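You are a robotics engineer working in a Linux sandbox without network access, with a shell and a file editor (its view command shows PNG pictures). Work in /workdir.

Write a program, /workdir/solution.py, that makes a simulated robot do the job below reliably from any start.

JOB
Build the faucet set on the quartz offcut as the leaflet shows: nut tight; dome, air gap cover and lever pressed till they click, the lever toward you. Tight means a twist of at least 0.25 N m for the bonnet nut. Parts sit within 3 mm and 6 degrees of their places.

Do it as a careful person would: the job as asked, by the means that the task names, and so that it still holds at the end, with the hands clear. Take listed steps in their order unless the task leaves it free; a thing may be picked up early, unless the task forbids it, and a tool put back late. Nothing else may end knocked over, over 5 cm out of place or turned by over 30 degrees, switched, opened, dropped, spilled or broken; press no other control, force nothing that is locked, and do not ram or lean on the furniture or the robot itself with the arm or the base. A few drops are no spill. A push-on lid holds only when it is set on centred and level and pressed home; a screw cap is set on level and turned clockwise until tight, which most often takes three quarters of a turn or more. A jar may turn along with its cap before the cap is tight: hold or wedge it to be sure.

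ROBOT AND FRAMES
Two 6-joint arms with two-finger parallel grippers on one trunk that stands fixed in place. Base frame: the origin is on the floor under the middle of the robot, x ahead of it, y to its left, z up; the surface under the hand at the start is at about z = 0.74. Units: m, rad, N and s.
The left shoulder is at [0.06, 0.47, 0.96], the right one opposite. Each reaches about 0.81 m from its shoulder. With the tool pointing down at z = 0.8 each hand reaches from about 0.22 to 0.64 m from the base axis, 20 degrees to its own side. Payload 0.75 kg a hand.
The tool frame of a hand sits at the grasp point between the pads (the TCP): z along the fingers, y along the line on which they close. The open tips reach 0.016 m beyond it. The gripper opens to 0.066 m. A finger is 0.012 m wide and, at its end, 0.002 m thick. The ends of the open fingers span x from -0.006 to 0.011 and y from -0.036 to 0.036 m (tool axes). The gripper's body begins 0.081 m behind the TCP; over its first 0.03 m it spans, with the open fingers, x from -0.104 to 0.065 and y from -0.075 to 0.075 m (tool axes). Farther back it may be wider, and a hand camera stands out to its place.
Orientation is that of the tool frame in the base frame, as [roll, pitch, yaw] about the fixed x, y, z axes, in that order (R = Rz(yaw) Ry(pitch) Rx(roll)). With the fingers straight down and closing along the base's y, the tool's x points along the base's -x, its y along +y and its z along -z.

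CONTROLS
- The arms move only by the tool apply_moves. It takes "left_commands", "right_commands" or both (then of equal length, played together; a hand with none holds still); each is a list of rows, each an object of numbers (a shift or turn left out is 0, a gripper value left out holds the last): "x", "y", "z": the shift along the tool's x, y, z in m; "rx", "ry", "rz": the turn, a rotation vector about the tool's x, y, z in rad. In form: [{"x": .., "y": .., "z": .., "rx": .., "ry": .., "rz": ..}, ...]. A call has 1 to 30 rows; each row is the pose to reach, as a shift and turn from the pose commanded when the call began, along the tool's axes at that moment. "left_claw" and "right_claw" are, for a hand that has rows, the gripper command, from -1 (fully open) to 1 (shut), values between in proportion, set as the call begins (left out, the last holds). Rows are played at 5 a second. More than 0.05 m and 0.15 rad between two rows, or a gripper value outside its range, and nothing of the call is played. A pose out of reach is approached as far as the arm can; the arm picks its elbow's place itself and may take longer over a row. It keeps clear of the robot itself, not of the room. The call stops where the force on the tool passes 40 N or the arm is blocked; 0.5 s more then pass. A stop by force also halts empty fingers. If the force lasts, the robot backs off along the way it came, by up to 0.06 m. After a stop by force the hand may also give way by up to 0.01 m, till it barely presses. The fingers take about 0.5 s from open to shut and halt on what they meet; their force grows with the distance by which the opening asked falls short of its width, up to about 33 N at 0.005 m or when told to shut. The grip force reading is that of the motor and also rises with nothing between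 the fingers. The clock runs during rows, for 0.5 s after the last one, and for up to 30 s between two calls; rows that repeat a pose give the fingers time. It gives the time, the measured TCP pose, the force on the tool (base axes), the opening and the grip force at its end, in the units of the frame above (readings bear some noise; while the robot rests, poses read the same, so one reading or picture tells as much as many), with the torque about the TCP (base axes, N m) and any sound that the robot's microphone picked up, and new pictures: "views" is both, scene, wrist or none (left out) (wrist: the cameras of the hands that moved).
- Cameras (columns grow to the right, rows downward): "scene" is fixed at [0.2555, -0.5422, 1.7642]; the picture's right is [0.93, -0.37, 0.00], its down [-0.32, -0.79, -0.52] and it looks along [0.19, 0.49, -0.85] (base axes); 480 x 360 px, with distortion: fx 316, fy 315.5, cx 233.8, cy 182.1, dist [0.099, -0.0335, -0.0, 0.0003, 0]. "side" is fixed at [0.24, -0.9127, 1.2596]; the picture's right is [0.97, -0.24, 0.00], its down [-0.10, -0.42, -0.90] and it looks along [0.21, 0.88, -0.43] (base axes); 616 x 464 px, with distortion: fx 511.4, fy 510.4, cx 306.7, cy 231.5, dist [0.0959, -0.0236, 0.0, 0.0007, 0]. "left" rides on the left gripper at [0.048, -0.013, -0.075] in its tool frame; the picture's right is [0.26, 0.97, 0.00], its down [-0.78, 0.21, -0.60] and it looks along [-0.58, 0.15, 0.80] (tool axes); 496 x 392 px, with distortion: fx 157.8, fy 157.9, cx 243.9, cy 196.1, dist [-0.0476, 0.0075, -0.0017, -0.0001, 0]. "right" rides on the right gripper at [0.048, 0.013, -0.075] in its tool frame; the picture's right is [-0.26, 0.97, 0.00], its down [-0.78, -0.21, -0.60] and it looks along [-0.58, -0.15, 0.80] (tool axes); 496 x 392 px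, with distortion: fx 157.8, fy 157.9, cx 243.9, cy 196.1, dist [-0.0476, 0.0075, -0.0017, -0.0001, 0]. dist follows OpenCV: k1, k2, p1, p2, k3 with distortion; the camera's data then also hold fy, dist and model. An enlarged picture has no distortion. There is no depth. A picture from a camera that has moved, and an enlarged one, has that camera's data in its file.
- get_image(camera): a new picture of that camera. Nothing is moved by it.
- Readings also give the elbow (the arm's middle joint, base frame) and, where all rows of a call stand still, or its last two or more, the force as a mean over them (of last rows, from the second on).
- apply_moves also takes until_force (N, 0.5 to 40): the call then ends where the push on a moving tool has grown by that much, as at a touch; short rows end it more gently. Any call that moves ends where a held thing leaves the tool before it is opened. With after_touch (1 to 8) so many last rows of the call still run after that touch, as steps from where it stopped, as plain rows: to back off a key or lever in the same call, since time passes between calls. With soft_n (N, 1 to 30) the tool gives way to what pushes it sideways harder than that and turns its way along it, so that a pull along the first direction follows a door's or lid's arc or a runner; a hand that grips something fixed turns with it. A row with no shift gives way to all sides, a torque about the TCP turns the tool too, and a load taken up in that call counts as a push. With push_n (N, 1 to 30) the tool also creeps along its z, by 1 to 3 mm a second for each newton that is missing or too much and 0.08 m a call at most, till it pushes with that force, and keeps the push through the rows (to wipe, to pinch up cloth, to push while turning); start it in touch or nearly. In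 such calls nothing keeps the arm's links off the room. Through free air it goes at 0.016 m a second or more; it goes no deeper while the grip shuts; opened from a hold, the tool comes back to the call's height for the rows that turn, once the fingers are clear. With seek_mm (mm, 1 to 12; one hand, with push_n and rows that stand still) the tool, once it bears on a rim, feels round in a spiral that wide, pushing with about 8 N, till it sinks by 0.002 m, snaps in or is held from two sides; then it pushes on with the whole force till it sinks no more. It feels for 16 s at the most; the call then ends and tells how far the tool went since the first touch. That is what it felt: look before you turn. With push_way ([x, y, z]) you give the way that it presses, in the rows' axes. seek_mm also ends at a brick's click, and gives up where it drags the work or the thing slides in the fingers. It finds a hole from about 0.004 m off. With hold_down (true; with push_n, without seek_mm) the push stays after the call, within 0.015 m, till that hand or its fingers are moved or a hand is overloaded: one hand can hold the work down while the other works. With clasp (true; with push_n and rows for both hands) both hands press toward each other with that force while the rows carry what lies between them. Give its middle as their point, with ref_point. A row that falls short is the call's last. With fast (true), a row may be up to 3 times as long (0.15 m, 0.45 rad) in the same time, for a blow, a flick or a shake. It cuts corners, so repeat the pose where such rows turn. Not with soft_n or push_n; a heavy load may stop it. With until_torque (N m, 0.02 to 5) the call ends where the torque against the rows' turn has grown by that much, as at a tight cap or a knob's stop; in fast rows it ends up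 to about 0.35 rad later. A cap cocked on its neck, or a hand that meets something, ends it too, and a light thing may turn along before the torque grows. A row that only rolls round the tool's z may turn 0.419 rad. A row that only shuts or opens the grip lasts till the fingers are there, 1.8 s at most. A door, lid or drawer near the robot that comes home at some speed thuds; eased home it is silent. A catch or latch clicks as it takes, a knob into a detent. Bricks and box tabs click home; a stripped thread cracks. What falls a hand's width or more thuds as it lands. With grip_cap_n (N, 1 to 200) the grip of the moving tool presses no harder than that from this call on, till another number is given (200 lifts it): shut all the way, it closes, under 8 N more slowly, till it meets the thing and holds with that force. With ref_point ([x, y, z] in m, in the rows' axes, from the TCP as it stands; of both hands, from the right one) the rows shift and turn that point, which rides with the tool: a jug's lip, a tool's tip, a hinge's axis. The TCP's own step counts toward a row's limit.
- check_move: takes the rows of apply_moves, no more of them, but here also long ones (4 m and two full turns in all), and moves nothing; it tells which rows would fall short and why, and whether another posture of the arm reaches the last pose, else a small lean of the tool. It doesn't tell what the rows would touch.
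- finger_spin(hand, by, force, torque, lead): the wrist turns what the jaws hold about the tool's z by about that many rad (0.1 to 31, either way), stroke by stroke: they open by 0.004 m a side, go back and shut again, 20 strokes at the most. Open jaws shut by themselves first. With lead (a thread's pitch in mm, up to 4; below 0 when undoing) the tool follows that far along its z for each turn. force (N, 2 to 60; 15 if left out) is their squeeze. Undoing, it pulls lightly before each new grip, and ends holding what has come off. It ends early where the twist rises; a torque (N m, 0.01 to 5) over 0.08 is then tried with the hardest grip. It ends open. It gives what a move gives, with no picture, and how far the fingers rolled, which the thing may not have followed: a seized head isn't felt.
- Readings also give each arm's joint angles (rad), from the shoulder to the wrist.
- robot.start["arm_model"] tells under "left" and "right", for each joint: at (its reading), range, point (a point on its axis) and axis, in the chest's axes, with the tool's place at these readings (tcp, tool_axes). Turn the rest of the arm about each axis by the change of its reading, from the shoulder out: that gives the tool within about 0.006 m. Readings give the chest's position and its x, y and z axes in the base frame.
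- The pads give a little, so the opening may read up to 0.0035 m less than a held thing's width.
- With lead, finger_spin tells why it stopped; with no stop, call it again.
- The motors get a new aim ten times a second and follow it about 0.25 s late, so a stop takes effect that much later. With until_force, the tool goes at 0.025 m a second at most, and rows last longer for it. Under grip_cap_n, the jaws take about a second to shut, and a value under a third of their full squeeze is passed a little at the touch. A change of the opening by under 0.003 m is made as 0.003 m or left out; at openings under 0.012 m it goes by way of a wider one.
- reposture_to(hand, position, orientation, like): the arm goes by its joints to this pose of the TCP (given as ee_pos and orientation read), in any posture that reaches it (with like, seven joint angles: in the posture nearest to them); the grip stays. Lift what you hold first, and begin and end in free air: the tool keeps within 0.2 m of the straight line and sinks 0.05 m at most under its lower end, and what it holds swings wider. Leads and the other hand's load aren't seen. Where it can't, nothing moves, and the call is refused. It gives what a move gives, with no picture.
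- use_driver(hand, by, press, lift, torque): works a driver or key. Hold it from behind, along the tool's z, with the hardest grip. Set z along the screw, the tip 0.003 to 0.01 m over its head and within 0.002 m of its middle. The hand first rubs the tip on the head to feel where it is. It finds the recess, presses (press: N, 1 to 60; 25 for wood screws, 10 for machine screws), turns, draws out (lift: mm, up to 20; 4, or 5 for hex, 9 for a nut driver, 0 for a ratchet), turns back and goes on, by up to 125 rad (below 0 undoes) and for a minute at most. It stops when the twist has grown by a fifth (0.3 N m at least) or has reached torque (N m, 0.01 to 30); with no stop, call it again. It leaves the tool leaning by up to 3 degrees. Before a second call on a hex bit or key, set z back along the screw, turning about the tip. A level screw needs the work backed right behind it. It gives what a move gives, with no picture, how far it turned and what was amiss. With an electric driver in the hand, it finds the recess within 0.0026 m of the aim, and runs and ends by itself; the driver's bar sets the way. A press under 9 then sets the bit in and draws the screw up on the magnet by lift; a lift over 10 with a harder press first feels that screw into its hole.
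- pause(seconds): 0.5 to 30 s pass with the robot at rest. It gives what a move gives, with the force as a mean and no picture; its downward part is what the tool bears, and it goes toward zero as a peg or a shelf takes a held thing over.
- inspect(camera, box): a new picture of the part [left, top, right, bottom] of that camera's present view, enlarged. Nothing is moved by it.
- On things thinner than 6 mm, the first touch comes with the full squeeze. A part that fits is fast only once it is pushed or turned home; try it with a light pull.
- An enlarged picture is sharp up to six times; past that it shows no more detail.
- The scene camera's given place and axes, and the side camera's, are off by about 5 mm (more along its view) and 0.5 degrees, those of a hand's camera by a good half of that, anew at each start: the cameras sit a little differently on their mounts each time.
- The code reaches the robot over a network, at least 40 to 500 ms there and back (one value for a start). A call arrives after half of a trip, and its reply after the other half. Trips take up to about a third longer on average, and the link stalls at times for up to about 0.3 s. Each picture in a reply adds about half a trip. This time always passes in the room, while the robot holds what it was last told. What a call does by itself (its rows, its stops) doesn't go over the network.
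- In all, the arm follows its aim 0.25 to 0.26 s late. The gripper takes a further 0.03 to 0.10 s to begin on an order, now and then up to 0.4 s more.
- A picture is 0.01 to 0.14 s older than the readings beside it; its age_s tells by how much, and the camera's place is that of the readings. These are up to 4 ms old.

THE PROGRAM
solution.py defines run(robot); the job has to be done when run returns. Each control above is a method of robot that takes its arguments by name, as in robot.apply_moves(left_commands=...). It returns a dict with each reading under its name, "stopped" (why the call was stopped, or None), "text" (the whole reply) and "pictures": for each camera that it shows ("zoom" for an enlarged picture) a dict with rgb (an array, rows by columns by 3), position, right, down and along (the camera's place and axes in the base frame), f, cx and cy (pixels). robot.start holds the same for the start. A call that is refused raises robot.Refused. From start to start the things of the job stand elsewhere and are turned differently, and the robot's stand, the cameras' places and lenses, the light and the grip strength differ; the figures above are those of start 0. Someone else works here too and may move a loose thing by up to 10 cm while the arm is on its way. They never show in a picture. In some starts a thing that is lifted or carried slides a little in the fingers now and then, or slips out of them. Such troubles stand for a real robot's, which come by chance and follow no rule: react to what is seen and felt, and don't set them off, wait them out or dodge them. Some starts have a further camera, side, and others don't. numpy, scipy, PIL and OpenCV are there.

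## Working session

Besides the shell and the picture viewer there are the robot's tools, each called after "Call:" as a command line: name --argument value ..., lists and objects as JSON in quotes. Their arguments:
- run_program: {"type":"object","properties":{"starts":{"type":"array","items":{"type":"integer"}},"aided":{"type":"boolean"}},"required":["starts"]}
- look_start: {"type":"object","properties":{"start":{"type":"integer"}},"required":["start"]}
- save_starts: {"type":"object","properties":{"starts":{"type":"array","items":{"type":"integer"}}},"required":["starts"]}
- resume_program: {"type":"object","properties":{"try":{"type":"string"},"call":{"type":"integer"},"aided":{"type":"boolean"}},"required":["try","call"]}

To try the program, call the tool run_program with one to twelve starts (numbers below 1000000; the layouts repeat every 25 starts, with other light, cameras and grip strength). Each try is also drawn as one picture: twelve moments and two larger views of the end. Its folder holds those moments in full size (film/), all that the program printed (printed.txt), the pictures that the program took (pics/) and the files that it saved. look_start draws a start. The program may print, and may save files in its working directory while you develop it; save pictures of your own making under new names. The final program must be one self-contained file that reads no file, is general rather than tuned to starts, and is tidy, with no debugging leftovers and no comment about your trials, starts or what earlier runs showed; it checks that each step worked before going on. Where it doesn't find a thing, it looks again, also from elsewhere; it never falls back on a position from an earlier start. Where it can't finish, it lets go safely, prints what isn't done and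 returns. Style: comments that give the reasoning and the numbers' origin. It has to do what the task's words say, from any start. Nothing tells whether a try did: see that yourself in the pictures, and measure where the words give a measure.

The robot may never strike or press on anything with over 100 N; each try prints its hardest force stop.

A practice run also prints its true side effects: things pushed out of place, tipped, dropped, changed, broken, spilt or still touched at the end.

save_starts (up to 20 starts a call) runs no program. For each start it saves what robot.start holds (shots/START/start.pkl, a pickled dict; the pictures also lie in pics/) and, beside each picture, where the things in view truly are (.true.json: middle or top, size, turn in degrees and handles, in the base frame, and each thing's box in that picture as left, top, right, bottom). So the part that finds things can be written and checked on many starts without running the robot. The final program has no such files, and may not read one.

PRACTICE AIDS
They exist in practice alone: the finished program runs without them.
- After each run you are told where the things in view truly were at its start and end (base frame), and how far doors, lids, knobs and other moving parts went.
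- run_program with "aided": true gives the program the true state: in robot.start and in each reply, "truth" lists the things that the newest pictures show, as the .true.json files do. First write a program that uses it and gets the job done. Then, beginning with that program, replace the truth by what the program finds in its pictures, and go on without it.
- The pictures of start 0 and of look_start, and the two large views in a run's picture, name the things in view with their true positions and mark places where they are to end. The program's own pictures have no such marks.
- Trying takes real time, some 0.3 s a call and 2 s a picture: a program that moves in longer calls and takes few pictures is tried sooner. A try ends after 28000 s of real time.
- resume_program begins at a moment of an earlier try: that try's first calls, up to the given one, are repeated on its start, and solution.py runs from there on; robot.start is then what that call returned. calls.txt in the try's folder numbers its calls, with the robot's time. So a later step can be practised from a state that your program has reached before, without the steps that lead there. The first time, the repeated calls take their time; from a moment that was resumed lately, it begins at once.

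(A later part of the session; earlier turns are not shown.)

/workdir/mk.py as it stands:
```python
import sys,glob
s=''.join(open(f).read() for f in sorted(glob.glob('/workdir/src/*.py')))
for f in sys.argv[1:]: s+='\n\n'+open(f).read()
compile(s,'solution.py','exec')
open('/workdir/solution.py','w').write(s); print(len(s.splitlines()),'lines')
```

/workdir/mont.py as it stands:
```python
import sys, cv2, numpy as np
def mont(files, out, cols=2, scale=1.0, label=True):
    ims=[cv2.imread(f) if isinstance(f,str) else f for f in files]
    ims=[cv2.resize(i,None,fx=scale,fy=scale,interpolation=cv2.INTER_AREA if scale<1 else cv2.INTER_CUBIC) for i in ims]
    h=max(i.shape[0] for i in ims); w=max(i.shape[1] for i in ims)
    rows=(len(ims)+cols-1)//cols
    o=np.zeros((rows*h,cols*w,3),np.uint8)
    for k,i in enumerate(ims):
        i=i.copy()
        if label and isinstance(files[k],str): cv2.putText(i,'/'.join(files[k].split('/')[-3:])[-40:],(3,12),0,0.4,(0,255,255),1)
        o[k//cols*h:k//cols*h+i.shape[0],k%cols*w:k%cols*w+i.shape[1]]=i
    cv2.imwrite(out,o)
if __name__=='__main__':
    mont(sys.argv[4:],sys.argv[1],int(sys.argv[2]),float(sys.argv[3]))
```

```bash
cd /workdir; ls -la . src x runs | head -120; wc -l src/*.py dev.py mk.py
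```

```text
.:
total 196
drwxr-xr-x  9 agent agent  4096 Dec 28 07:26 .
drwxr-xr-x 22 root  root   4096 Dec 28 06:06 ..
-rw-r--r--  1 agent agent  3965 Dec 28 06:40 base.py
-rw-r--r--  1 agent agent 51727 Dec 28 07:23 cal.pkl
-rw-r--r--  1 agent agent  7377 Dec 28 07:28 dev.py
-rw-r--r--  1 agent agent   903 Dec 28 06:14 lst.py
-rw-r--r--  1 agent agent   248 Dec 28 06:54 mk.py
-rw-r--r--  1 agent agent   785 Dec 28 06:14 mont.py
drwxr-xr-x  2 agent agent  4096 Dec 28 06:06 pics
drwxr-xr-x 17 agent agent  4096 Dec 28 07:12 runs
drwxr-xr-x 22 agent agent  4096 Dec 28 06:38 shots
-rw-r--r--  1 agent agent   339 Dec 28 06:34 show.py
-rw-r--r--  1 agent agent 34646 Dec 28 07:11 solution.py
drwxr-xr-x  2 agent agent  4096 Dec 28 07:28 src
-rw-r--r--  1 agent agent  3002 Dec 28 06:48 st_poses.pkl
drwxr-xr-x  3 agent agent  4096 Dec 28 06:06 start0
-rw-r--r--  1 agent agent   847 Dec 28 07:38 t.py
-rw-r--r--  1 agent agent  2646 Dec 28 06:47 t2.py
-rw-r--r--  1 agent agent   798 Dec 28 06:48 t3.py
-rw-r--r--  1 agent agent  1442 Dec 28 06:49 t4.py
-rw-r--r--  1 agent agent  5275 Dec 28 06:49 t5.py
-rw-r--r--  1 agent agent  1615 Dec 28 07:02 t6.py
-rw-r--r--  1 agent agent  2641 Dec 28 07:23 t7.py
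-rw-r--r--  1 agent agent  1201 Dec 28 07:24 t8.py
-rw-r--r--  1 agent agent  1496 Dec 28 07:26 t9.py
drwxr-xr-x  2 agent agent  4096 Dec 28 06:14 v
drwxr-xr-x  2 agent agent  4096 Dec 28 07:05 x

runs:
total 68
drwxr-xr-x 17 agent agent 4096 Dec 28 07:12 .
drwxr-xr-x  9 agent agent 4096 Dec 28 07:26 ..
drwxr-xr-x  3 agent agent 4096 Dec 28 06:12 002_start1
drwxr-xr-x  4 agent agent 4096 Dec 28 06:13 003_start0
drwxr-xr-x  4 agent agent 4096 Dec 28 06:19 004_start0
drwxr-xr-x  4 agent agent 4096 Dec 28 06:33 005_start0
drwxr-xr-x  4 agent agent 4096 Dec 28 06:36 006_start10
drwxr-xr-x  4 agent agent 4096 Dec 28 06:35 006_start2
drwxr-xr-x  4 agent agent 4096 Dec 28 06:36 006_start3
drwxr-xr-x  4 agent agent 4096 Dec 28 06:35 006_start4
drwxr-xr-x  4 agent agent 4096 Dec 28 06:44 008_start2
drwxr-xr-x  4 agent agent 4096 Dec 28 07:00 009_start0
drwxr-xr-x  4 agent agent 4096 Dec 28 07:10 010_start0
drwxr-xr-x  4 agent agent 4096 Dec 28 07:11 010_start1
drwxr-xr-x  4 agent agent 4096 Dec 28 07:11 010_start6
drwxr-xr-x  4 agent agent 4096 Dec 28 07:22 011_start0
drwxr-xr-x  4 agent agent 4096 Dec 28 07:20 011_start1

src:
total 76
drwxr-xr-x 2 agent agent  4096 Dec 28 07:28 .
drwxr-xr-x 9 agent agent  4096 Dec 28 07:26 ..
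-rw-r--r-- 1 agent agent  2272 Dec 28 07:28 a_geometry.py
-rw-r--r-- 1 agent agent  8375 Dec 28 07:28 b_shapes.py
-rw-r--r-- 1 agent agent  5627 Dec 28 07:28 c_models.py
-rw-r--r-- 1 agent agent  7543 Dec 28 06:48 d_vision.py
-rw-r--r-- 1 agent agent 13512 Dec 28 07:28 e_arm.py
-rw-r--r-- 1 agent agent  4553 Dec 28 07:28 f_parts.py
-rw-r--r-- 1 agent agent 10005 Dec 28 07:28 g_plan.py

x:
total 24
drwxr-xr-x 2 agent agent 4096 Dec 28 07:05 .
drwxr-xr-x 9 agent agent 4096 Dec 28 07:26 ..
-rw-r--r-- 1 agent agent 2223 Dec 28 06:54 e1.py
-rw-r--r-- 1 agent agent 2084 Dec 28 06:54 e2.py
-rw-r--r-- 1 agent agent  793 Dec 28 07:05 e3.py
-rw-r--r-- 1 agent agent 2112 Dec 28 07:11 e4.py
   85 src/a_geometry.py
  179 src/b_shapes.py
   86 src/c_models.py
  141 src/d_vision.py
  269 src/e_arm.py
   88 src/f_parts.py
  186 src/g_plan.py
  117 dev.py
    5 mk.py
 1156 total
```

```bash
cd /workdir; cat src/a_geometry.py src/b_shapes.py src/c_models.py
```

```text
from functools import lru_cache

import cv2
import numpy as np
from scipy.spatial import ConvexHull, cKDTree
from scipy.spatial.transform import Rotation

MM = 0.001
DEG = np.pi / 180
X, Y, Z = np.eye(3)


# ----------------------------------------------------------------------------
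# Poses: 4x4 matrices, in metres
# ----------------------------------------------------------------------------

def rot(vector):
    vector = np.asarray(vector, float)
    return Rotation.from_rotvec(vector.reshape(-1, 3)).as_matrix().reshape(vector.shape + (3,))


def spin(axis, angles):
    """Turns by any number of angles about one unit axis."""
    angles, K = np.asarray(angles)[..., None, None], np.cross(np.eye(3), axis)
    return np.eye(3) + np.sin(angles) * K + (1 - np.cos(angles)) * (K @ K)


def rotvec(R):
    return Rotation.from_matrix(R[..., :3, :3]).as_rotvec()


def pose(p=(0, 0, 0), R=np.eye(3)):
    T = np.zeros(np.broadcast_shapes(np.shape(p)[:-1], np.shape(R)[:-2]) + (4, 4))
    T[..., :3, :3], T[..., :3, 3], T[..., 3, 3] = R, p, 1
    return T


def inverse(T):
    R = T[..., :3, :3].swapaxes(-1, -2)
    return pose(-(R @ T[..., :3, 3:])[..., 0], R)


def apply(T, points):
    return np.asarray(points) @ T[:3, :3].T + T[:3, 3]


def moved(T, shift=(0, 0, 0), turn=(0, 0, 0)):
    """T shifted, and turned about its own origin, both along the outer axes."""
    return pose(T[..., :3, 3] + shift, rot(turn) @ T[..., :3, :3])


def difference(A, B):
    """The shift and turn that bring B to A, as six numbers."""
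    return np.r_[A[:3, 3] - B[:3, 3], rotvec(A[:3, :3] @ B[:3, :3].T)]


def norm(v):
    return np.linalg.norm(v, axis=-1)


def unit(v):
    v = np.asarray(v, float)
    return v / np.maximum(norm(v)[..., None], 1e-12)


def wrap(angle):
    return (angle + np.pi) % (2 * np.pi) - np.pi


def bearing(v):
    return np.arctan2(v[..., 1], v[..., 0])


def swing(a, b):
    """The smallest turn, as a rotation vector, that brings direction a to b."""
    axis = np.cross(a, b)
    if norm(axis) < 1e-9:
        return np.pi * unit(np.cross(a, [0.6, 0.8, 0.1])) * (np.dot(a, b) < 0)
    return unit(axis) * np.arctan2(norm(axis), np.dot(a, b))


def angle_between(a, b):
    return np.arccos(np.clip(np.sum(unit(a) * unit(b), -1), -1, 1))


# ----------------------------------------------------------------------------
# Solids: what a camera can see of them and what a hand can bump into
# ----------------------------------------------------------------------------

def spaced(a, b, step):
    """Points about a step apart along the line from a to b."""
    n = max(1, int(round(norm(b - a) / step)))
    return a + (b - a) * ((np.arange(n) + 0.5) / n)[:, None]


def edge_rows(points, tangent, normal_a, normal_b, crease):
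    """Edge samples: place, direction, both faces' normals, and how plainly the
    edge shows where it isn't part of the outline (0 to 1)."""
    columns = [np.broadcast_to(c, points.shape) for c in (points, tangent, normal_a, normal_b)]
    return np.column_stack(columns + [np.full(len(points), float(crease))])


def transformed(table, T):
    """A table of a place and directions to each row, moved by T."""
    table = table.copy()
    for k in range(0, table.shape[1] - 2, 3):
        table[:, k:k + 3] = table[:, k:k + 3] @ T[:3, :3].T
    table[:, :3] += T[:3, 3]
    return table


class Turned:
    """A solid of revolution. The profile lists (radius, height[, crease]) in
    mm with the material on its left; one that doesn't end on the axis closes
    on itself."""

    def __init__(self, material, profile, at=(0, 0, 0), axis=Z, step=2 * MM):
        self.material = material
        self.frame = pose(np.array(at) * MM, rot(swing(Z, unit(axis))))
        closed = profile[0][0] > 0
        crease = [p[2] if len(p) > 2 else 0 for p in profile]
        corners = np.array([p[:2] for p in profile], float) * MM
        self.a = corners if closed else corners[:-1]
        self.b = np.roll(corners, -1, 0)[:len(self.a)]
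        flat = unit(self.b - self.a)[:, ::-1] * [1, -1]
        self.radius = norm(corners).max()

        def ring(r, z, count, phase=0.0):
            t = (np.arange(count) + phase) * 2 * np.pi / count
            return np.column_stack([r * np.cos(t), r * np.sin(t), np.full(count, z)])

        edges, skin = [], []
        for i, (r, z) in enumerate(corners):
            if r > 0:
                n = max(16, int(2 * np.pi * r / step))
                edges.append(edge_rows(ring(r, z, n), ring(1, 0, n, n / 4), ring(*flat[i - 1], n),
                                       ring(*flat[i], n), crease[i]))
        for a, b, normal in zip(self.a, self.b, flat):
            # 64 facets keep the outline within 0.12 % of the radius.
            for r, z in spaced(a, b, step) if abs(normal[0]) > 0.05 else ():
                edges.append(edge_rows(ring(r, z, 64), ring(*unit(b - a), 64), ring(*normal, 64, -0.5),
                                       ring(*normal, 64, 0.5), 0))
            for r, z in spaced(a, b, 1.5 * step):
                n = max(4, int(2 * np.pi * r / (1.5 * step)))
                skin.append(np.hstack([ring(r, z, n), ring(*normal, n)]))
        self.edges, self.skin = transformed(np.vstack(edges), self.frame), transformed(np.vstack(skin), self.frame)
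        self.middle = self.frame[:3, 3]

    def hit(self, origin, rays):
        """The multiple of each ray at which it first meets the solid."""
        o, d = (origin - self.middle) @ self.frame[:3, :3], rays @ self.frame[:3, :3]
        rise = self.b[:, 1] - self.a[:, 1]
        rise = np.where(np.abs(rise) < 2e-5, 2e-5, rise)     # a flat face as a very blunt cone
        slope = (self.b[:, 0] - self.a[:, 0]) / rise
        r0, dr = self.a[:, 0] + slope * (o[2] - self.a[:, 1]), slope * d[:, 2:]
        A = (d[:, :2] ** 2).sum(1)[:, None] - dr ** 2
        B = (d[:, :2] @ o[:2])[:, None] - r0 * dr
        square = B * B - A * (o[:2] @ o[:2] - r0 ** 2)
        root, A = np.sqrt(np.maximum(square, 0)), np.where(A == 0, 1e-18, A)
        best = np.full(len(d), np.inf)
        for t in (-B - root) / A, (-B + root) / A:
            along = (o[2] + t * d[:, 2:] - self.a[:, 1]) / rise
            best = np.minimum(best, np.where((square >= 0) & (along >= 0) & (along <= 1) & (t > 0), t, np.inf).min(1))
        return best


class Hull:
    """The convex hull of corners given in mm."""

    def __init__(self, material, corners, crease=1.0, step=2 * MM):
        self.material = material
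        hull = ConvexHull(np.array(corners, float) * MM)
        self.corners = hull.points[hull.vertices]
        self.planes = np.unique(hull.equations.round(7) + 0.0, axis=0)
        self.middle = self.corners.mean(0)
        self.radius = norm(self.corners - self.middle).max()
        edges, skin = [], []
        for i, (facet, neighbours) in enumerate(zip(hull.simplices, hull.neighbors)):
            normal = hull.equations[i, :3]
            for k, j in enumerate(neighbours):
                bend = angle_between(normal, hull.equations[j, :3])
                if j > i and bend > 1e-3:
                    a, b = hull.points[np.delete(facet, k)]
                    edges.append(edge_rows(spaced(a, b, step), unit(b - a), normal, hull.equations[j, :3],
                                           crease * (bend > 30 * DEG)))
            a, b, c = hull.points[facet]
            for u, v in zip(spaced(a, b, 1.5 * step), spaced(c, b, 1.5 * step * norm(b - c) / norm(b - a))):
                line = spaced(u, v, 1.5 * step)
                skin.append(np.hstack([line, np.broadcast_to(normal, line.shape)]))
        self.edges, self.skin = np.vstack(edges), np.vstack(skin)

    def hit(self, origin, rays):
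        rate = rays @ self.planes[:, :3].T
        t = -(self.planes[:, :3] @ origin + self.planes[:, 3]) / np.where(rate == 0, 1e-18, rate)
        enter, leave = np.where(rate < 0, t, -np.inf).max(1), np.where(rate >= 0, t, np.inf).min(1)
        return np.where((enter <= leave) & (enter > 0), enter, np.inf)


def block(material, xs, ys, zs, **options):
    return Hull(material, [(x, y, z) for x in xs for y in ys for z in zs], **options)


def rod(material, radius, start, end):
    way = np.subtract(end, start)
    return Turned(material, [(0, 0), (radius, 0), (radius, norm(way)), (0, norm(way))], start, way)


class Placed:
    """A solid at a pose."""

    def __init__(self, solid, T):
        self.solid, self.T, self.material, self.radius = solid, T, solid.material, solid.radius
        self.middle = apply(T, solid.middle)
        self.edges, self.skin = transformed(solid.edges, T), transformed(solid.skin, T)

    def hit(self, origin, rays):
        return self.solid.hit(apply(inverse(self.T), origin), rays @ self.T[:3, :3])


class Shape:
    """Solids that move as one."""

    def __init__(self, *solids):
        self.solids = solids
        self.edges = np.vstack([s.edges for s in solids])
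        self.skin = np.vstack([s.skin for s in solids])
        self.materials = np.concatenate([[s.material] * len(s.skin) for s in solids])
        self.edge_materials = np.concatenate([[s.material] * len(s.edges) for s in solids])
        self.hull = self.edges[ConvexHull(self.edges[:, :3]).vertices, :3]
        self.middle = (self.hull.min(0) + self.hull.max(0)) / 2
        self.radius = norm(self.hull - self.middle).max()
        points = np.vstack([self.edges[:, :3], self.skin[:, :3]])
        self.cloud = points[np.unique(np.floor(points / (3 * MM)), axis=0, return_index=True)[1]]

    def hit(self, T, origin, rays):
        origin, rays = (origin - T[:3, 3]) @ T[:3, :3], rays @ T[:3, :3]
        best, directions = np.full(len(rays), np.inf), unit(rays)
        for solid in self.solids:
            to = solid.middle - origin
            near = np.flatnonzero(to @ to - (directions @ to) ** 2 < solid.radius ** 2)
            if len(near):
                best[near] = np.minimum(best[near], solid.hit(origin, rays[near]))
        return best


def gap(hulls, T, points):
    """About how far the nearest point lies outside convex solids at the pose T."""
    local = apply(inverse(T), points)
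    nearest = 0.05
    for hull in hulls:
        near = local[norm(local - hull.middle) < hull.radius + nearest]
        if len(near):
            nearest = min(nearest, (near @ hull.planes[:, :3].T + hull.planes[:, 3]).max(1).min())
    return nearest


def unhidden(eye, points, scene):
    """Which points can be seen from the eye past a list of (shape, pose)."""
    clear = np.ones(len(points), bool)
    for shape, T in scene:
        clear[clear] = shape.hit(T, eye, points[clear] - eye) > 1
    return clear




# ----------------------------------------------------------------------------
# The kit, in mm, as measured in enlarged pictures. A part's frame has its
# origin on the axis at the bottom, z up, and its front (tube, key, handle,
# nozzle) toward -x: the way it stands in the finished set.
# ----------------------------------------------------------------------------

FINE = 1.5 * MM

BASE_RING = Shape(Turned("chrome", [(21.9, 0, 0.7), (29, 0, 0.7), (29, 5), (26.8, 9.8, 1), (21.9, 9.8, 1)], step=FINE))
BEARING_RING = Shape(Turned("white", [(21.9, 0, 1), (27, 0, 1), (27, 3.2, 0.3), (26.2, 4), (22.9, 4, 0.3),
                                      (21.9, 3, 1)], step=FINE))
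SPOUT = Shape(Turned("chrome", [(22, 0, 0.5), (27, 0, 1), (27, 48, 1), (22, 48, 1)]),
              rod("chrome", 10, (-25, 0, 20.4), (-167, 0, 73)), rod("chrome", 10, (-164, 0, 75), (-180, 0, 64)),
              Turned("chrome", [(0, 44.7), (11, 44.7, 1), (11, 64, 0.5), (0, 64)], at=(-180, 0, 0)))
CARTRIDGE = Shape(Turned("blue", [(0, 0), (15.9, 0, 0.5), (17.35, 1.5), (17.35, 35.3, 0.7), (15.4, 36.6, 0.3),
                                  (12.45, 36.6, 0.7), (12.45, 53.7, 0.7), (10.5, 55.2, 0.3), (0, 55.2)], step=FINE),
                  block("white", (-4.4, 4.4), (-4.4, 4.4), (55.2, 73), step=FINE),
                  block("red", (-20.5, -17), (-2.5, 2.5), (12, 24), step=FINE))
NUT = Shape(Turned("brass", [(22, 0, 1), (26.35, 0, 1), (26.35, 24, 1), (13, 24, 1), (13, 14, 0.5), (22, 14)],
                   step=FINE))
DOME = Shape(Turned("chrome", [(22, 0, 1), (26.2, 0, 1), (26.2, 8), (24.1, 11.5), (21, 13.2), (13.2, 14.2, 1),
                               (13.2, 0, 0.3)], step=FINE))
LEVER = Shape(Turned("chrome", [(0, 0), (19.5, 0, 1), (19.5, 19), (16, 24.6, 1), (0, 24.6)]),
              Hull("chrome", [(x, y, z - d) for x, z in ((-17, 21.2), (-97, 34)) for y in (-8.1, 8.1) for d in (0, 6)]))
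COVER = Shape(Turned("chrome", [(0, 44), (19.5, 44), (19.5, 0, 1), (22.5, 0, 1), (22.5, 46), (20.1, 52, 1), (0, 52)]))
PUMP = Shape(Turned("white", [(0, 0), (3.1, 0), (5.6, 2.5), (5.6, 44.5), (0, 44.5)], step=FINE),
             Turned("chrome", [(0, 44.5), (12.9, 44.5, 1), (12.9, 59, 1), (5.1, 59, 0.7), (5.1, 75, 0.7),
                               (12.9, 75, 1), (12.9, 88), (11.4, 89.5, 1), (0, 89.5)], step=FINE),
             rod("chrome", 3.5, (-12, 0, 84), (-60, 0, 82)), rod("chrome", 3.3, (-59, 0, 83), (-66, 0, 74)))

# The slab with what is fixed to it: the faucet body, the air gap's stub and
# the soap flange. The origin is on the body's axis in the slab's top face.
SIDE = 95
SLAB = Shape(block("quartz", (-60, 60), (-140, 140), (-30, 0), step=4 * MM),
             Turned("brass", [(0, 0), (21.1, 0, 1), (21.1, 17.9, 1), (21.1, 20.1, 1), (21.1, 46.9, 1), (21.1, 49.1, 1),
                              (21.1, 74.5), (19.6, 76, 0.7), (19, 76, 0.7), (17.8, 74.8, 0.5), (17.8, 45), (0, 45)]),
             Turned("white", [(0, 0), (24, 0, 1), (24, 3, 0.5), (18.6, 3, 1), (18.6, 39, 0.5), (15.5, 42, 0.3),
                              (0, 42)], at=(0, SIDE, 0)),
             Turned("chrome", [(0, 0), (19.4, 0, 1), (19.4, 14, 1), (8.7, 14, 1), (6, 11.5, 1), (6, 1), (0, 1)],
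                    at=(0, -SIDE, 0)))


def peg(x, y, radius, height):
    return Turned("wood", [(0, -55), (radius, -55, 0.5), (radius, height - 55, 1), (0, height - 55)], (x, y, 0),
                  step=3 * MM)


# The kit board under the slab, with its stands, in the slab's frame.
BOARD_X, BOARD_Y, BOARD_TOP, TABLE_TOP, TABLE_EDGE = (-150, 170), (-440, 440), -55.5, -67.5, -290
BOARD = Shape(block("wood", BOARD_X, BOARD_Y, (TABLE_TOP, BOARD_TOP), step=8 * MM))
STANDS = Shape(peg(70, 215, 20.5, 33), peg(70, 395, 11.5, 44), peg(120, -215, 16, 5), peg(120, -215, 5, 18),
               peg(120, -300, 16, 43), *(peg(-75, y, r, h) for y in (215, 300, 385) for r, h in ((24, 7), (20, 11))))
# The leaflet leans back on its easel behind the board; this takes in both, with room to spare.
LEAFLET = Shape(Hull("white", [(x, y, z) for x, z in ((198, -67), (345, 200), (400, -67)) for y in (-245, 195)],
                     step=6 * MM))


# ----------------------------------------------------------------------------
# The gripper, in mm along the tool's axes, from the task's figures and from
# pictures that one hand took of the other
# ----------------------------------------------------------------------------

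WIDEST = 0.066
# Cuts through a finger: z, the span in x, and the span in y beyond half the opening.
FINGER_CUTS = [(16, (-1.3, 8.4), (0.2, 1.9)), (-20, (-13.6, 16.5), (3.3, 15.6)), (-36, (-24, 20), (4, 22)),
               (-52, (-33, 30), (5, 26)), (-75, (-26, 21), (6, 25))]
PAD = np.array([3.5, 0, 8]) * MM       # the middle of a fingertip's solid end


@lru_cache(maxsize=64)
def fingers(opening_mm, cuts=len(FINGER_CUTS)):
    return Shape(*(Hull("black", [(x, side * (opening_mm / 2 + y), z) for z, xs, ys in pair for x in xs for y in ys],
                        crease=0, step=(1 if cuts == 2 else 6) * MM)
                   for side in (1, -1) for pair in zip(FINGER_CUTS, FINGER_CUTS[1:cuts])))


@lru_cache(maxsize=2)
def palm(camera_side):
    """The rail, the wrist, the hand camera on its stalk and the bracket opposite."""
    coarse = dict(step=10 * MM)
    return Shape(block("black", (-30, 20), (-75, 75), (-105, -75), **coarse),
                 block("black", (-34, 30), (-35, 35), (-215, -105), **coarse),
                 block("black", (20, 65), (-2 * camera_side, 32 * camera_side), (-96, -68), **coarse),
                 block("black", (-125, -30), (-26, 26), (-148, -92), **coarse))
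```

```bash
cd /workdir; cat src/d_vision.py src/e_arm.py
```

```text
# ----------------------------------------------------------------------------
# Pictures, and fitting a solid's edges to them
# ----------------------------------------------------------------------------

def sample(image, pixels):
    """The image's values at pixels (..., 2), interpolated."""
    flat = pixels.reshape(-1, 2).astype(np.float32)
    padded = np.vstack([flat, np.zeros((-len(flat) % 512 or 512, 2), np.float32)]).reshape(-1, 512, 2)
    values = cv2.remap(image, padded, None, cv2.INTER_LINEAR, borderMode=cv2.BORDER_REPLICATE)
    return values.reshape(-1, *image.shape[2:])[:len(flat)].reshape(pixels.shape[:-1] + image.shape[2:])


class Picture:
    """An enlarged (hence undistorted) picture. Its pose has x to the right, y
    down and z along the view; `scene` lists what may hide other things."""

    def __init__(self, data):
        self.rgb = data["rgb"]
        self.f, self.centre = data["f"], np.array([data["cx"], data["cy"]])
        self.size = np.array(self.rgb.shape[1::-1])
        axes = np.column_stack([data["right"], data["down"], data["along"]])
        self.T = pose(data["position"], Rotation.from_matrix(axes).as_matrix())
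        self.scene = []
        # Ratios make contrast independent of the exposure. Shadows change only
        # the first of the three tones, so the two colour tones count for more.
        smooth = cv2.GaussianBlur(self.rgb.astype(np.float32), (0, 0), 1.1) + 12
        mix = np.float32([[1 / 3, 1 / 3, 1 / 3], [1, 0, -1], [-0.5, 1, -0.5]])
        self.tones = np.log(smooth) @ mix.T
        level = cv2.GaussianBlur(smooth, (0, 0), 5)
        self.dx, self.dy = (cv2.Sobel(smooth, cv2.CV_32F, i, 1 - i, scale=1 / 8) / level @ mix.T * np.float32([1, 1.5, 1.5])
                            for i in (1, 0))

    @property
    def eye(self):
        return self.T[:3, 3]

    def project(self, points):
        local = (points - self.eye) @ self.T[:3, :3]
        return self.centre + self.f * local[..., :2] / np.maximum(local[..., 2:], 1e-4)

    def rays(self, pixels):
        flat = (pixels - self.centre) / self.f
        return np.concatenate([flat, np.ones_like(flat[..., :1])], -1) @ self.T[:3, :3].T

    def inside(self, pixels, border=2):
        return np.all((pixels > border) & (pixels < self.size - 1 - border), -1)

    def contour(self, shape, T, limit=500):
        """The shape's visible edges: points, pixels, unit normals in the
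        picture (outward on the outline), weights and rows in shape.edges."""
        E = shape.edges
        to_eye = (self.eye - T[:3, 3]) @ T[:3, :3] - E[:, :3]
        front_a, front_b = (np.einsum("ij,ij->i", to_eye, E[:, k:k + 3]) > 0 for k in (6, 9))
        weight = np.where(front_a != front_b, np.maximum(E[:, 12], 0.7), E[:, 12] * front_a)
        rows = np.flatnonzero(weight > 0)
        rows = rows[self.inside(self.project(apply(T, E[rows, :3])))]
        rows = rows[::1 + len(rows) // (2 * limit)]
        outward = unit(E[rows, 6:9] + E[rows, 9:12]) @ T[:3, :3].T
        points = apply(T, E[rows, :3])
        # Lifted off its own surface, so that this can't hide it.
        clear = unhidden(self.eye, points + 0.2 * MM * outward + 0.5 * MM * unit(self.eye - points),
                         [(shape, T)] + self.scene)
        rows, points, outward = rows[clear], points[clear], outward[clear]
        pixels = self.project(points)
        along = unit(self.project(points + 1e-4 * E[rows, 3:6] @ T[:3, :3].T) - pixels)
        normals = along[:, ::-1] * [1, -1]
        flipped = np.einsum("ij,ij->i", normals, self.project(points + 1e-4 * outward) - pixels) < 0
        return points, pixels, np.where(flipped[:, None], -normals, normals), weight[rows], rows

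    def edges_across(self, pixels, normals, reach):
        """Along each normal, the offsets of the edges that run square to it,
        and their strengths from 0 to 1."""
        offsets = np.arange(-reach - 1, reach + 2)
        at = pixels[:, None] + offsets[:, None] * normals[:, None]
        dx, dy = sample(self.dx, at), sample(self.dy, at)
        nx, ny = normals[:, 0, None, None], normals[:, 1, None, None]
        across, along = norm(dx * nx + dy * ny), norm(dy * nx - dx * ny)
        before, here, after = across[:, :-2], across[:, 1:-1], across[:, 2:]
        peak = (here >= before) & (here > after) & self.inside(at[:, 1:-1], 1)
        # Grain gives about 0.005 a pixel, chrome's side against the board 0.02.
        square = np.maximum(here - 2 * along[:, 1:-1], 0)
        strength = peak * square / (here + 0.02)
        fraction = 0.5 * (before - after) / np.minimum(before - 2 * here + after, -1e-9)
        keep = np.argsort(-strength, 1)[:, :6]
        return (np.take_along_axis(offsets[1:-1] + np.clip(fraction, -0.5, 0.5), keep, 1),
                np.take_along_axis(strength, keep, 1))

    def motion(self, points, normals, pivot):
        """Pixels along the normals for a small shift and turn about the pivot."""
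        local = (points - self.eye) @ self.T[:3, :3]
        g = np.column_stack([normals, -np.einsum("ij,ij->i", normals, local[:, :2]) / local[:, 2]])
        g = (g * self.f / local[:, 2:]) @ self.T[:3, :3].T
        return np.hstack([g, np.cross(points - pivot, g)])

    def support(self, shape, T, width=1.5):
        """How much of the shape's contour lies on edges (0 to 1), and how many
        samples of it are in sight."""
        _, pixels, normals, weight, _ = self.contour(shape, T)
        if len(pixels) < 8:
            return 0.0, len(pixels)
        offsets, strength = self.edges_across(pixels, normals, int(3 * width))
        found = (strength * np.exp(-0.5 * (offsets / width) ** 2)).max(1)
        return float(found @ weight / weight.sum()), len(pixels)


def doubt(shift, turn):
    """Information matrix for standard deviations (a number or one an axis)."""
    return np.diag(1 / np.r_[np.broadcast_to(shift, 3), np.broadcast_to(turn, 3)] ** 2)


def fit(pictures, shape, T, prior, widths=(8, 4, 2, 1.2), expected=None):
    """Moves the pose T till the shape's contours lie on the pictures' edges.

    Each contour point is drawn to the edges near it, within a width (pixels)
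    that shrinks round by round; the prior ties the pose to the expected one.
    Returns the pose and its information matrix.
    """
    expected = T if expected is None else expected
    information = prior
    for width in widths:
        parts = []
        for picture in pictures:
            points, pixels, normals, weight, _ = picture.contour(shape, T)
            if len(points):
                # Neighbouring samples share their errors: a picture counts as 60 of them.
                parts.append((picture.motion(points, normals, T[:3, 3]), weight * min(1, 60 / weight.sum()),
                              *picture.edges_across(pixels, normals, int(2.5 * width) + 2)))
        if not parts:
            break
        J, weight, offsets, strength = (np.concatenate(column) for column in zip(*parts))
        away, step = difference(T, expected), np.zeros(6)
        for w in np.linspace(width, max(0.55 * width, 1.0), 6):
            pull = strength ** 2 * np.exp(-0.5 * ((offsets - (J @ step)[:, None]) / w) ** 2)
            total = pull.sum(1)
            trust = weight * total / (total + 0.12) / (0.5 * w) ** 2
            information = prior + J.T @ (trust[:, None] * J)
            step = np.linalg.solve(information, J.T @ (trust * (pull * offsets).sum(1) / (total + 1e-9)) - prior @ away)
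        T = moved(T, step[:3], step[3:])
    return T, information




# ----------------------------------------------------------------------------
# An arm's kinematics, in a frame at its shoulder. The joints are waist,
# shoulder, elbow, forearm roll, wrist pitch and tool roll, with the right
# arm's signs for both arms.
# ----------------------------------------------------------------------------

# From robot.start["arm_model"]: the upper arm runs 0.3 m with a 0.06 m crank.
UPPER, CRANK, FOREARM, HAND = np.hypot(0.3, 0.06), np.arctan2(0.06, 0.3), 0.3, 0.1997
# Joint stiffness (N m a rad), from the lag and the force read in pressing on the table.
STIFFNESS = np.array([43.0, 265, 227, 78, 37, 10.4])
PARKED = np.array([0, -0.45, 1.95, 0, 1.5, 0])      # straight ahead, drawn in, fingers down


def links(q):
    """For joint angles (..., 6): the joints' points and axes, and the tool's pose."""
    waist = spin(Z, q[..., 0])
    fore = waist @ spin(Y, q[..., 1] + q[..., 2])
    rolled = fore @ spin(Z, q[..., 3])
    hand = rolled @ spin(Y, q[..., 4]) @ spin(Z, q[..., 5])
    elbow = UPPER * (waist @ spin(Y, q[..., 1] + CRANK))[..., 2]
    wrist = elbow + FOREARM * fore[..., 2]
    points = [0 * elbow, 0 * elbow, elbow, wrist, wrist, wrist]
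    axes = [waist[..., 2], waist[..., 1], waist[..., 1], fore[..., 2], rolled[..., 1], hand[..., 2]]
    return np.stack(points, -2), np.stack(axes, -2), pose(wrist + HAND * hand[..., 2], hand)


def angles(T):
    """Joint angles for tool poses (..., 4, 4), elbow up and wrist bent down."""
    wrist = T[..., :3, 3] - HAND * T[..., :3, 2]
    bend = np.arccos(np.clip((norm(wrist) ** 2 - UPPER ** 2 - FOREARM ** 2) / (2 * UPPER * FOREARM), -1, 1))
    lean = np.arctan2(norm(wrist[..., :2]), wrist[..., 2]) - np.arctan2(
        FOREARM * np.sin(bend), UPPER + FOREARM * np.cos(bend))
    M = (spin(Z, bearing(wrist)) @ spin(Y, lean + bend)).swapaxes(-1, -2) @ T[..., :3, :3]
    return np.stack([bearing(wrist), lean - CRANK, bend + CRANK, bearing(M[..., 2]),
                     np.arccos(np.clip(M[..., 2, 2], -1, 1)), np.arctan2(M[..., 2, 1], -M[..., 2, 0])], -1)


def pointing(azimuth, tilt, roll=0.0):
    """The tool's axes with the fingers leaning from straight down toward an azimuth."""
    return spin(Z, azimuth) @ spin(Y, np.pi - np.asarray(tilt)) @ spin(Z, roll)


def leverage(q):
    """Each joint's torque (N m) from the arm's weight, taken as 0.8 kg at the
    elbow, at the wrist and in the middle of the hand."""
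    points, axes, T = links(q)
    wrist = points[..., 3, :]
    torque = np.zeros(q.shape)
    for place, joints in (points[..., 2, :], 2), (wrist, 3), ((wrist + T[..., :3, 3]) / 2, 5):
        torque[..., :joints] += np.sum(axes * np.cross(place[..., None, :] - points, -7.85 * Z), -1)[..., :joints]
    return torque


def awkwardness(q):
    """A cost for postures: nothing in the easy range, endless out of bounds.

    The bounds keep 0.1 rad inside the joints' ranges, and away from the
    stretched elbow and the straight wrist, where the arm moves erratically.
    """
    low, easy_low = np.array([[-1.6, -1.2, 0.68, -2.6, 0.22, -2.95], [-1.4, -0.9, 1.05, -1.2, 0.55, -2.5]])
    high, easy_high = np.array([[1.6, 1.12, 2.75, 2.6, 2.09, 2.95], [1.4, 0.95, 2.4, 1.2, 1.85, 2.5]])
    excess = np.maximum(np.maximum((easy_low - q) / (easy_low - low), (q - easy_high) / (high - easy_high)), 0)
    return np.where(excess.max(-1) > 1, np.inf, (excess ** 2).sum(-1))


# ----------------------------------------------------------------------------
# An arm. All poses outside this class are in the slab's frame.
# ----------------------------------------------------------------------------

class Arm:
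    """One arm, moved by its joint angles.

    Two kinds of error are taken out here. The readings are off the truth by
    what `terms` holds, which is found from pictures of the slab and of the
    fingertips. And each joint lags behind its aim, by an amount that depends
    on the way it last moved.
    """

    # The terms: the shoulder's place and turn; offsets of the five joints after
    # the waist; sag of four joints (rad a N m); the camera's shift and turn on
    # its mount. Their spreads follow the task's figures for these errors.
    SPREAD = np.r_[0.1, 0.1, 0.01, 0.004, 0.004, 0.2, 0.008, 0.008, 0.045, 0.045, 0.045,
                   0.0005, 0.0012, 0.003, 0.005, [0.003] * 3, [0.005] * 3]

    def __init__(self, robot, side):
        self.robot, self.side = robot, side
        start = robot.start
        self.root = pose(np.add(start["chest position"], start["arm_model"][side]["point"][1]))
        self.lens = start["pictures"][side]
        self.take(start)
        self.mount = inverse(self.root @ self.read) @ Picture(self.lens).T
        self.palm = palm(np.sign(self.mount[1, 3]))
        self.aim, self.grip = self.read, WIDEST
        self.sightings, self.tips = [], None
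        self.assume(np.eye(4))

    def take(self, reply):
        self.reply = reply
        self.read = inverse(self.root) @ pose(
            reply[self.side + "_ee_pos"], Rotation.from_euler("xyz", reply[self.side + "_orientation"]).as_matrix())
        self.q, self.width = angles(self.read), reply[self.side + "_width"]

    # Calibration

    def assume(self, slab):
        """Starts the calibration from a rough pose of the slab in the base frame."""
        self.expected = np.r_[difference(inverse(slab) @ self.root, np.eye(4)), np.zeros(15)]
        self.terms, self.sightings = self.expected, []
        self.covariance = np.diag(self.SPREAD ** 2)

    @property
    def base(self):
        return pose(self.terms[:3], rot(self.terms[3:6]))

    @staticmethod
    def slack(q, terms):
        """True joint angles less those read."""
        return np.r_[0, terms[6:11]] + np.r_[0, terms[11:15], 0] * leverage(q)

    def tool(self, q=None, terms=None):
        """Where the tool truly is at these readings."""
        q, terms = self.q if q is None else q, self.terms if terms is None else terms
        return pose(terms[:3], rot(terms[3:6])) @ links(q + self.slack(q, terms))[2]

    def seat(self, terms):
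        """The camera in the tool's frame."""
        return moved(self.mount, terms[15:18], terms[18:])

    def camera(self, q=None):
        return self.tool(q) @ self.seat(self.terms)

    def joints(self, T):
        """The readings at which the tool truly is at T."""
        true = angles(inverse(self.base) @ T)
        return true - self.slack(true - self.slack(true, self.terms), self.terms)

    def learn(self, picture, T, information, tips=False):
        """Adds a fitted pose of the slab (or of the fingertips) and solves for the terms anew."""
        # What the terms leave unexplained: about 0.4 mm and 0.1 degrees at the camera.
        lever = np.eye(6)
        lever[:3, 3:] = np.cross(np.eye(3), T[:3, 3] - picture.eye).T
        covariance = np.linalg.inv(information) + lever @ np.linalg.inv(doubt(0.4 * MM, 0.002)) @ lever.T
        sighting = picture.q, inverse(picture.T) @ T, np.linalg.cholesky(np.linalg.inv(covariance)).T
        if tips:
            self.tips = sighting
        else:
            self.sightings.append(sighting)

        def misfits(terms):
            rows = [self.tips[2] @ difference(self.seat(terms) @ self.tips[1], np.eye(4))]
            if self.sightings:
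                q, seen, scale = map(np.array, zip(*self.sightings))
                slab = self.tool(q, terms) @ self.seat(terms) @ seen
                rows.extend((scale @ np.hstack([slab[:, :3, 3], rotvec(slab)])[..., None])[..., 0])
            return np.array(rows)

        prior = np.diag(self.SPREAD ** -2.0)
        for robust in False, False, True, True:
            misfit = misfits(self.terms)
            J = np.array([(misfits(self.terms + 1e-6 * e) - misfit).ravel() / 1e-6 for e in np.eye(21)]).T
            # A picture that was fitted wrongly loses its say.
            weight = np.repeat(1 / (1 + robust * (norm(misfit) / 4) ** 4), 6)
            self.covariance = np.linalg.inv(prior + J.T @ (weight[:, None] * J))
            self.terms = self.terms - self.covariance @ (J.T @ (weight * misfit.ravel())
                                                         + prior @ (self.terms - self.expected))

    # Moving

    @staticmethod
    def lag(q, way):
        """Aim less reading for joints that have just moved the given way (rad):
        friction and uncompensated weight, measured over moves in free air."""
        torque = leverage(q)
        half = np.array([0.003, 0.007, 0.010, 0.004, 0.0045, 0.007]) + np.abs(torque) * [0, 0.0005, 0, 0, 0, 0]
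        return way * half - torque * [0, 0.0021, 0.002, 0, 0.003, 0]

    def synchronise(self):
        """Makes the commanded pose, from which all rows count, a known one."""
        self.aim = self.read
        T = self.root @ self.aim
        self.take(self.robot.reposture_to(hand=self.side, position=T[:3, 3].tolist(),
                                          orientation=Rotation.from_matrix(T[:3, :3]).as_euler("xyz").tolist()))

    def play(self, aims, opening=None, **options):
        """Plays commanded tool poses as rows. Returns why it stopped, or None."""
        if opening is not None:
            self.grip = opening
            options[self.side + "_claw"] = float(np.clip(1 - 2 * opening / WIDEST, -1, 1))
        for first in range(0, len(aims), 30):
            batch = aims[first:first + 30]
            rows = inverse(self.aim) @ batch
            options[self.side + "_commands"] = [dict(zip(("x", "y", "z", "rx", "ry", "rz"), row)) for row in
                                                np.hstack([rows[:, :3, 3], rotvec(rows)]).tolist()]
            self.take(self.robot.apply_moves(**options))
            # After a stop the robot takes the measured pose for the commanded one.
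            self.aim = self.read if self.reply["stopped"] else batch[-1]
            if self.reply["stopped"]:
                break
        return self.reply["stopped"]

    def follow(self, corners, speed=0.2, force=(0, 0, 0), rest=0, **options):
        """Goes through the given readings, along straight lines in joint space.

        The joints are springs: aiming past a pose by just their deflections
        gives the tool a chosen force there (N) without tipping it.
        """
        q, aim = self.q, angles(self.aim)
        lag, path = aim - q, []
        for corner in corners:
            step = corner - q
            way = np.sign(step)
            # A joint that already pulls harder than expected keeps its pull over
            # a small step; one that hardly has to move isn't reversed.
            gap = self.lag(corner, way) - lag
            lag = lag + gap * np.clip(np.abs(step) / np.where(gap * way > 0, 0.0015, 0.04), 0, 1)
            goal = corner + lag + self.deflection(corner, force)
            probe = links(np.linspace(aim, goal, 9))[2]
            turns = norm(rotvec(inverse(probe[:-1]) @ probe[1:]))
            # Five rows a second; a row may turn 0.15 rad.
            count = 8 * max(norm(np.diff(probe[:, :3, 3], axis=0)).max() * 5 / speed, turns.max() / min(0.13, speed))
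            path.extend(np.linspace(aim, goal, 1 + max(1, int(np.ceil(count))))[1:])
            q, aim = corner, goal
        return self.play(links(np.array(path + [aim] * rest))[2], **options)

    def deflection(self, q, force):
        points, axes, T = links(q)
        return np.cross(axes, T[:3, 3] - points) @ (force @ self.base[:3, :3]) / STIFFNESS

    def line(self, T):
        """Readings along the straight way from here to T, a centimetre or 6 degrees apart."""
        here = self.tool()
        way = difference(T, here)
        steps = np.linspace(0, 1, 2 + int(max(norm(way[:3]) / 0.01, norm(way[3:]) / 0.1)))[1:, None]
        return self.joints(moved(here, steps * way[:3], steps * way[3:]))

    def settle(self, T, within=1 * MM, tries=5):
        """Repeats a move till the tool is at T; upright, twice the error is allowed."""
        for _ in range(tries):
            if norm(difference(T, self.tool()) * [1, 1, 0.5, 0.05, 0.05, 0.05]) < within:
                return True
            self.follow([self.joints(T)], speed=0.04, rest=1)
        return False

    def set_grip(self, opening, rows=3, **options):
        self.play(np.array([self.aim] * rows), opening, **options)

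    # Seeing

    def look(self, point, radius):
        """An enlarged picture round a point, posed by the calibration."""
        x = apply(inverse(self.camera()), point)
        flat = x[:2] / max(x[2], 0.01)
        k1, k2 = self.lens["dist"][:2]
        square = min(flat @ flat, 4)
        size = np.array(self.lens["rgb"].shape[1::-1])
        middle = flat * (1 + k1 * square + k2 * square ** 2) * self.lens["f"] + [self.lens["cx"], self.lens["cy"]]
        # Past six times there is no more detail.
        half = size * np.clip(radius / norm(x) * (1 + square) ** 0.75 * self.lens["f"] / size[1], 1 / 12, 1 / 2)
        middle = np.clip(middle, half, size - half)
        box = np.r_[middle - half, middle + half].round().astype(int).tolist()
        picture = Picture(self.robot.inspect(camera=self.side, box=box)["pictures"]["zoom"])
        # The joints creep on at rest, so the picture's own place is the latest reading.
        self.read = pose((inverse(self.root) @ picture.T @ inverse(self.mount))[:3, 3], self.read[:3, :3])
        picture.q = self.q = angles(self.read)
        picture.T = self.camera()
        picture.scene = [(fingers(round(self.width / MM)), self.tool())]
        return picture
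```

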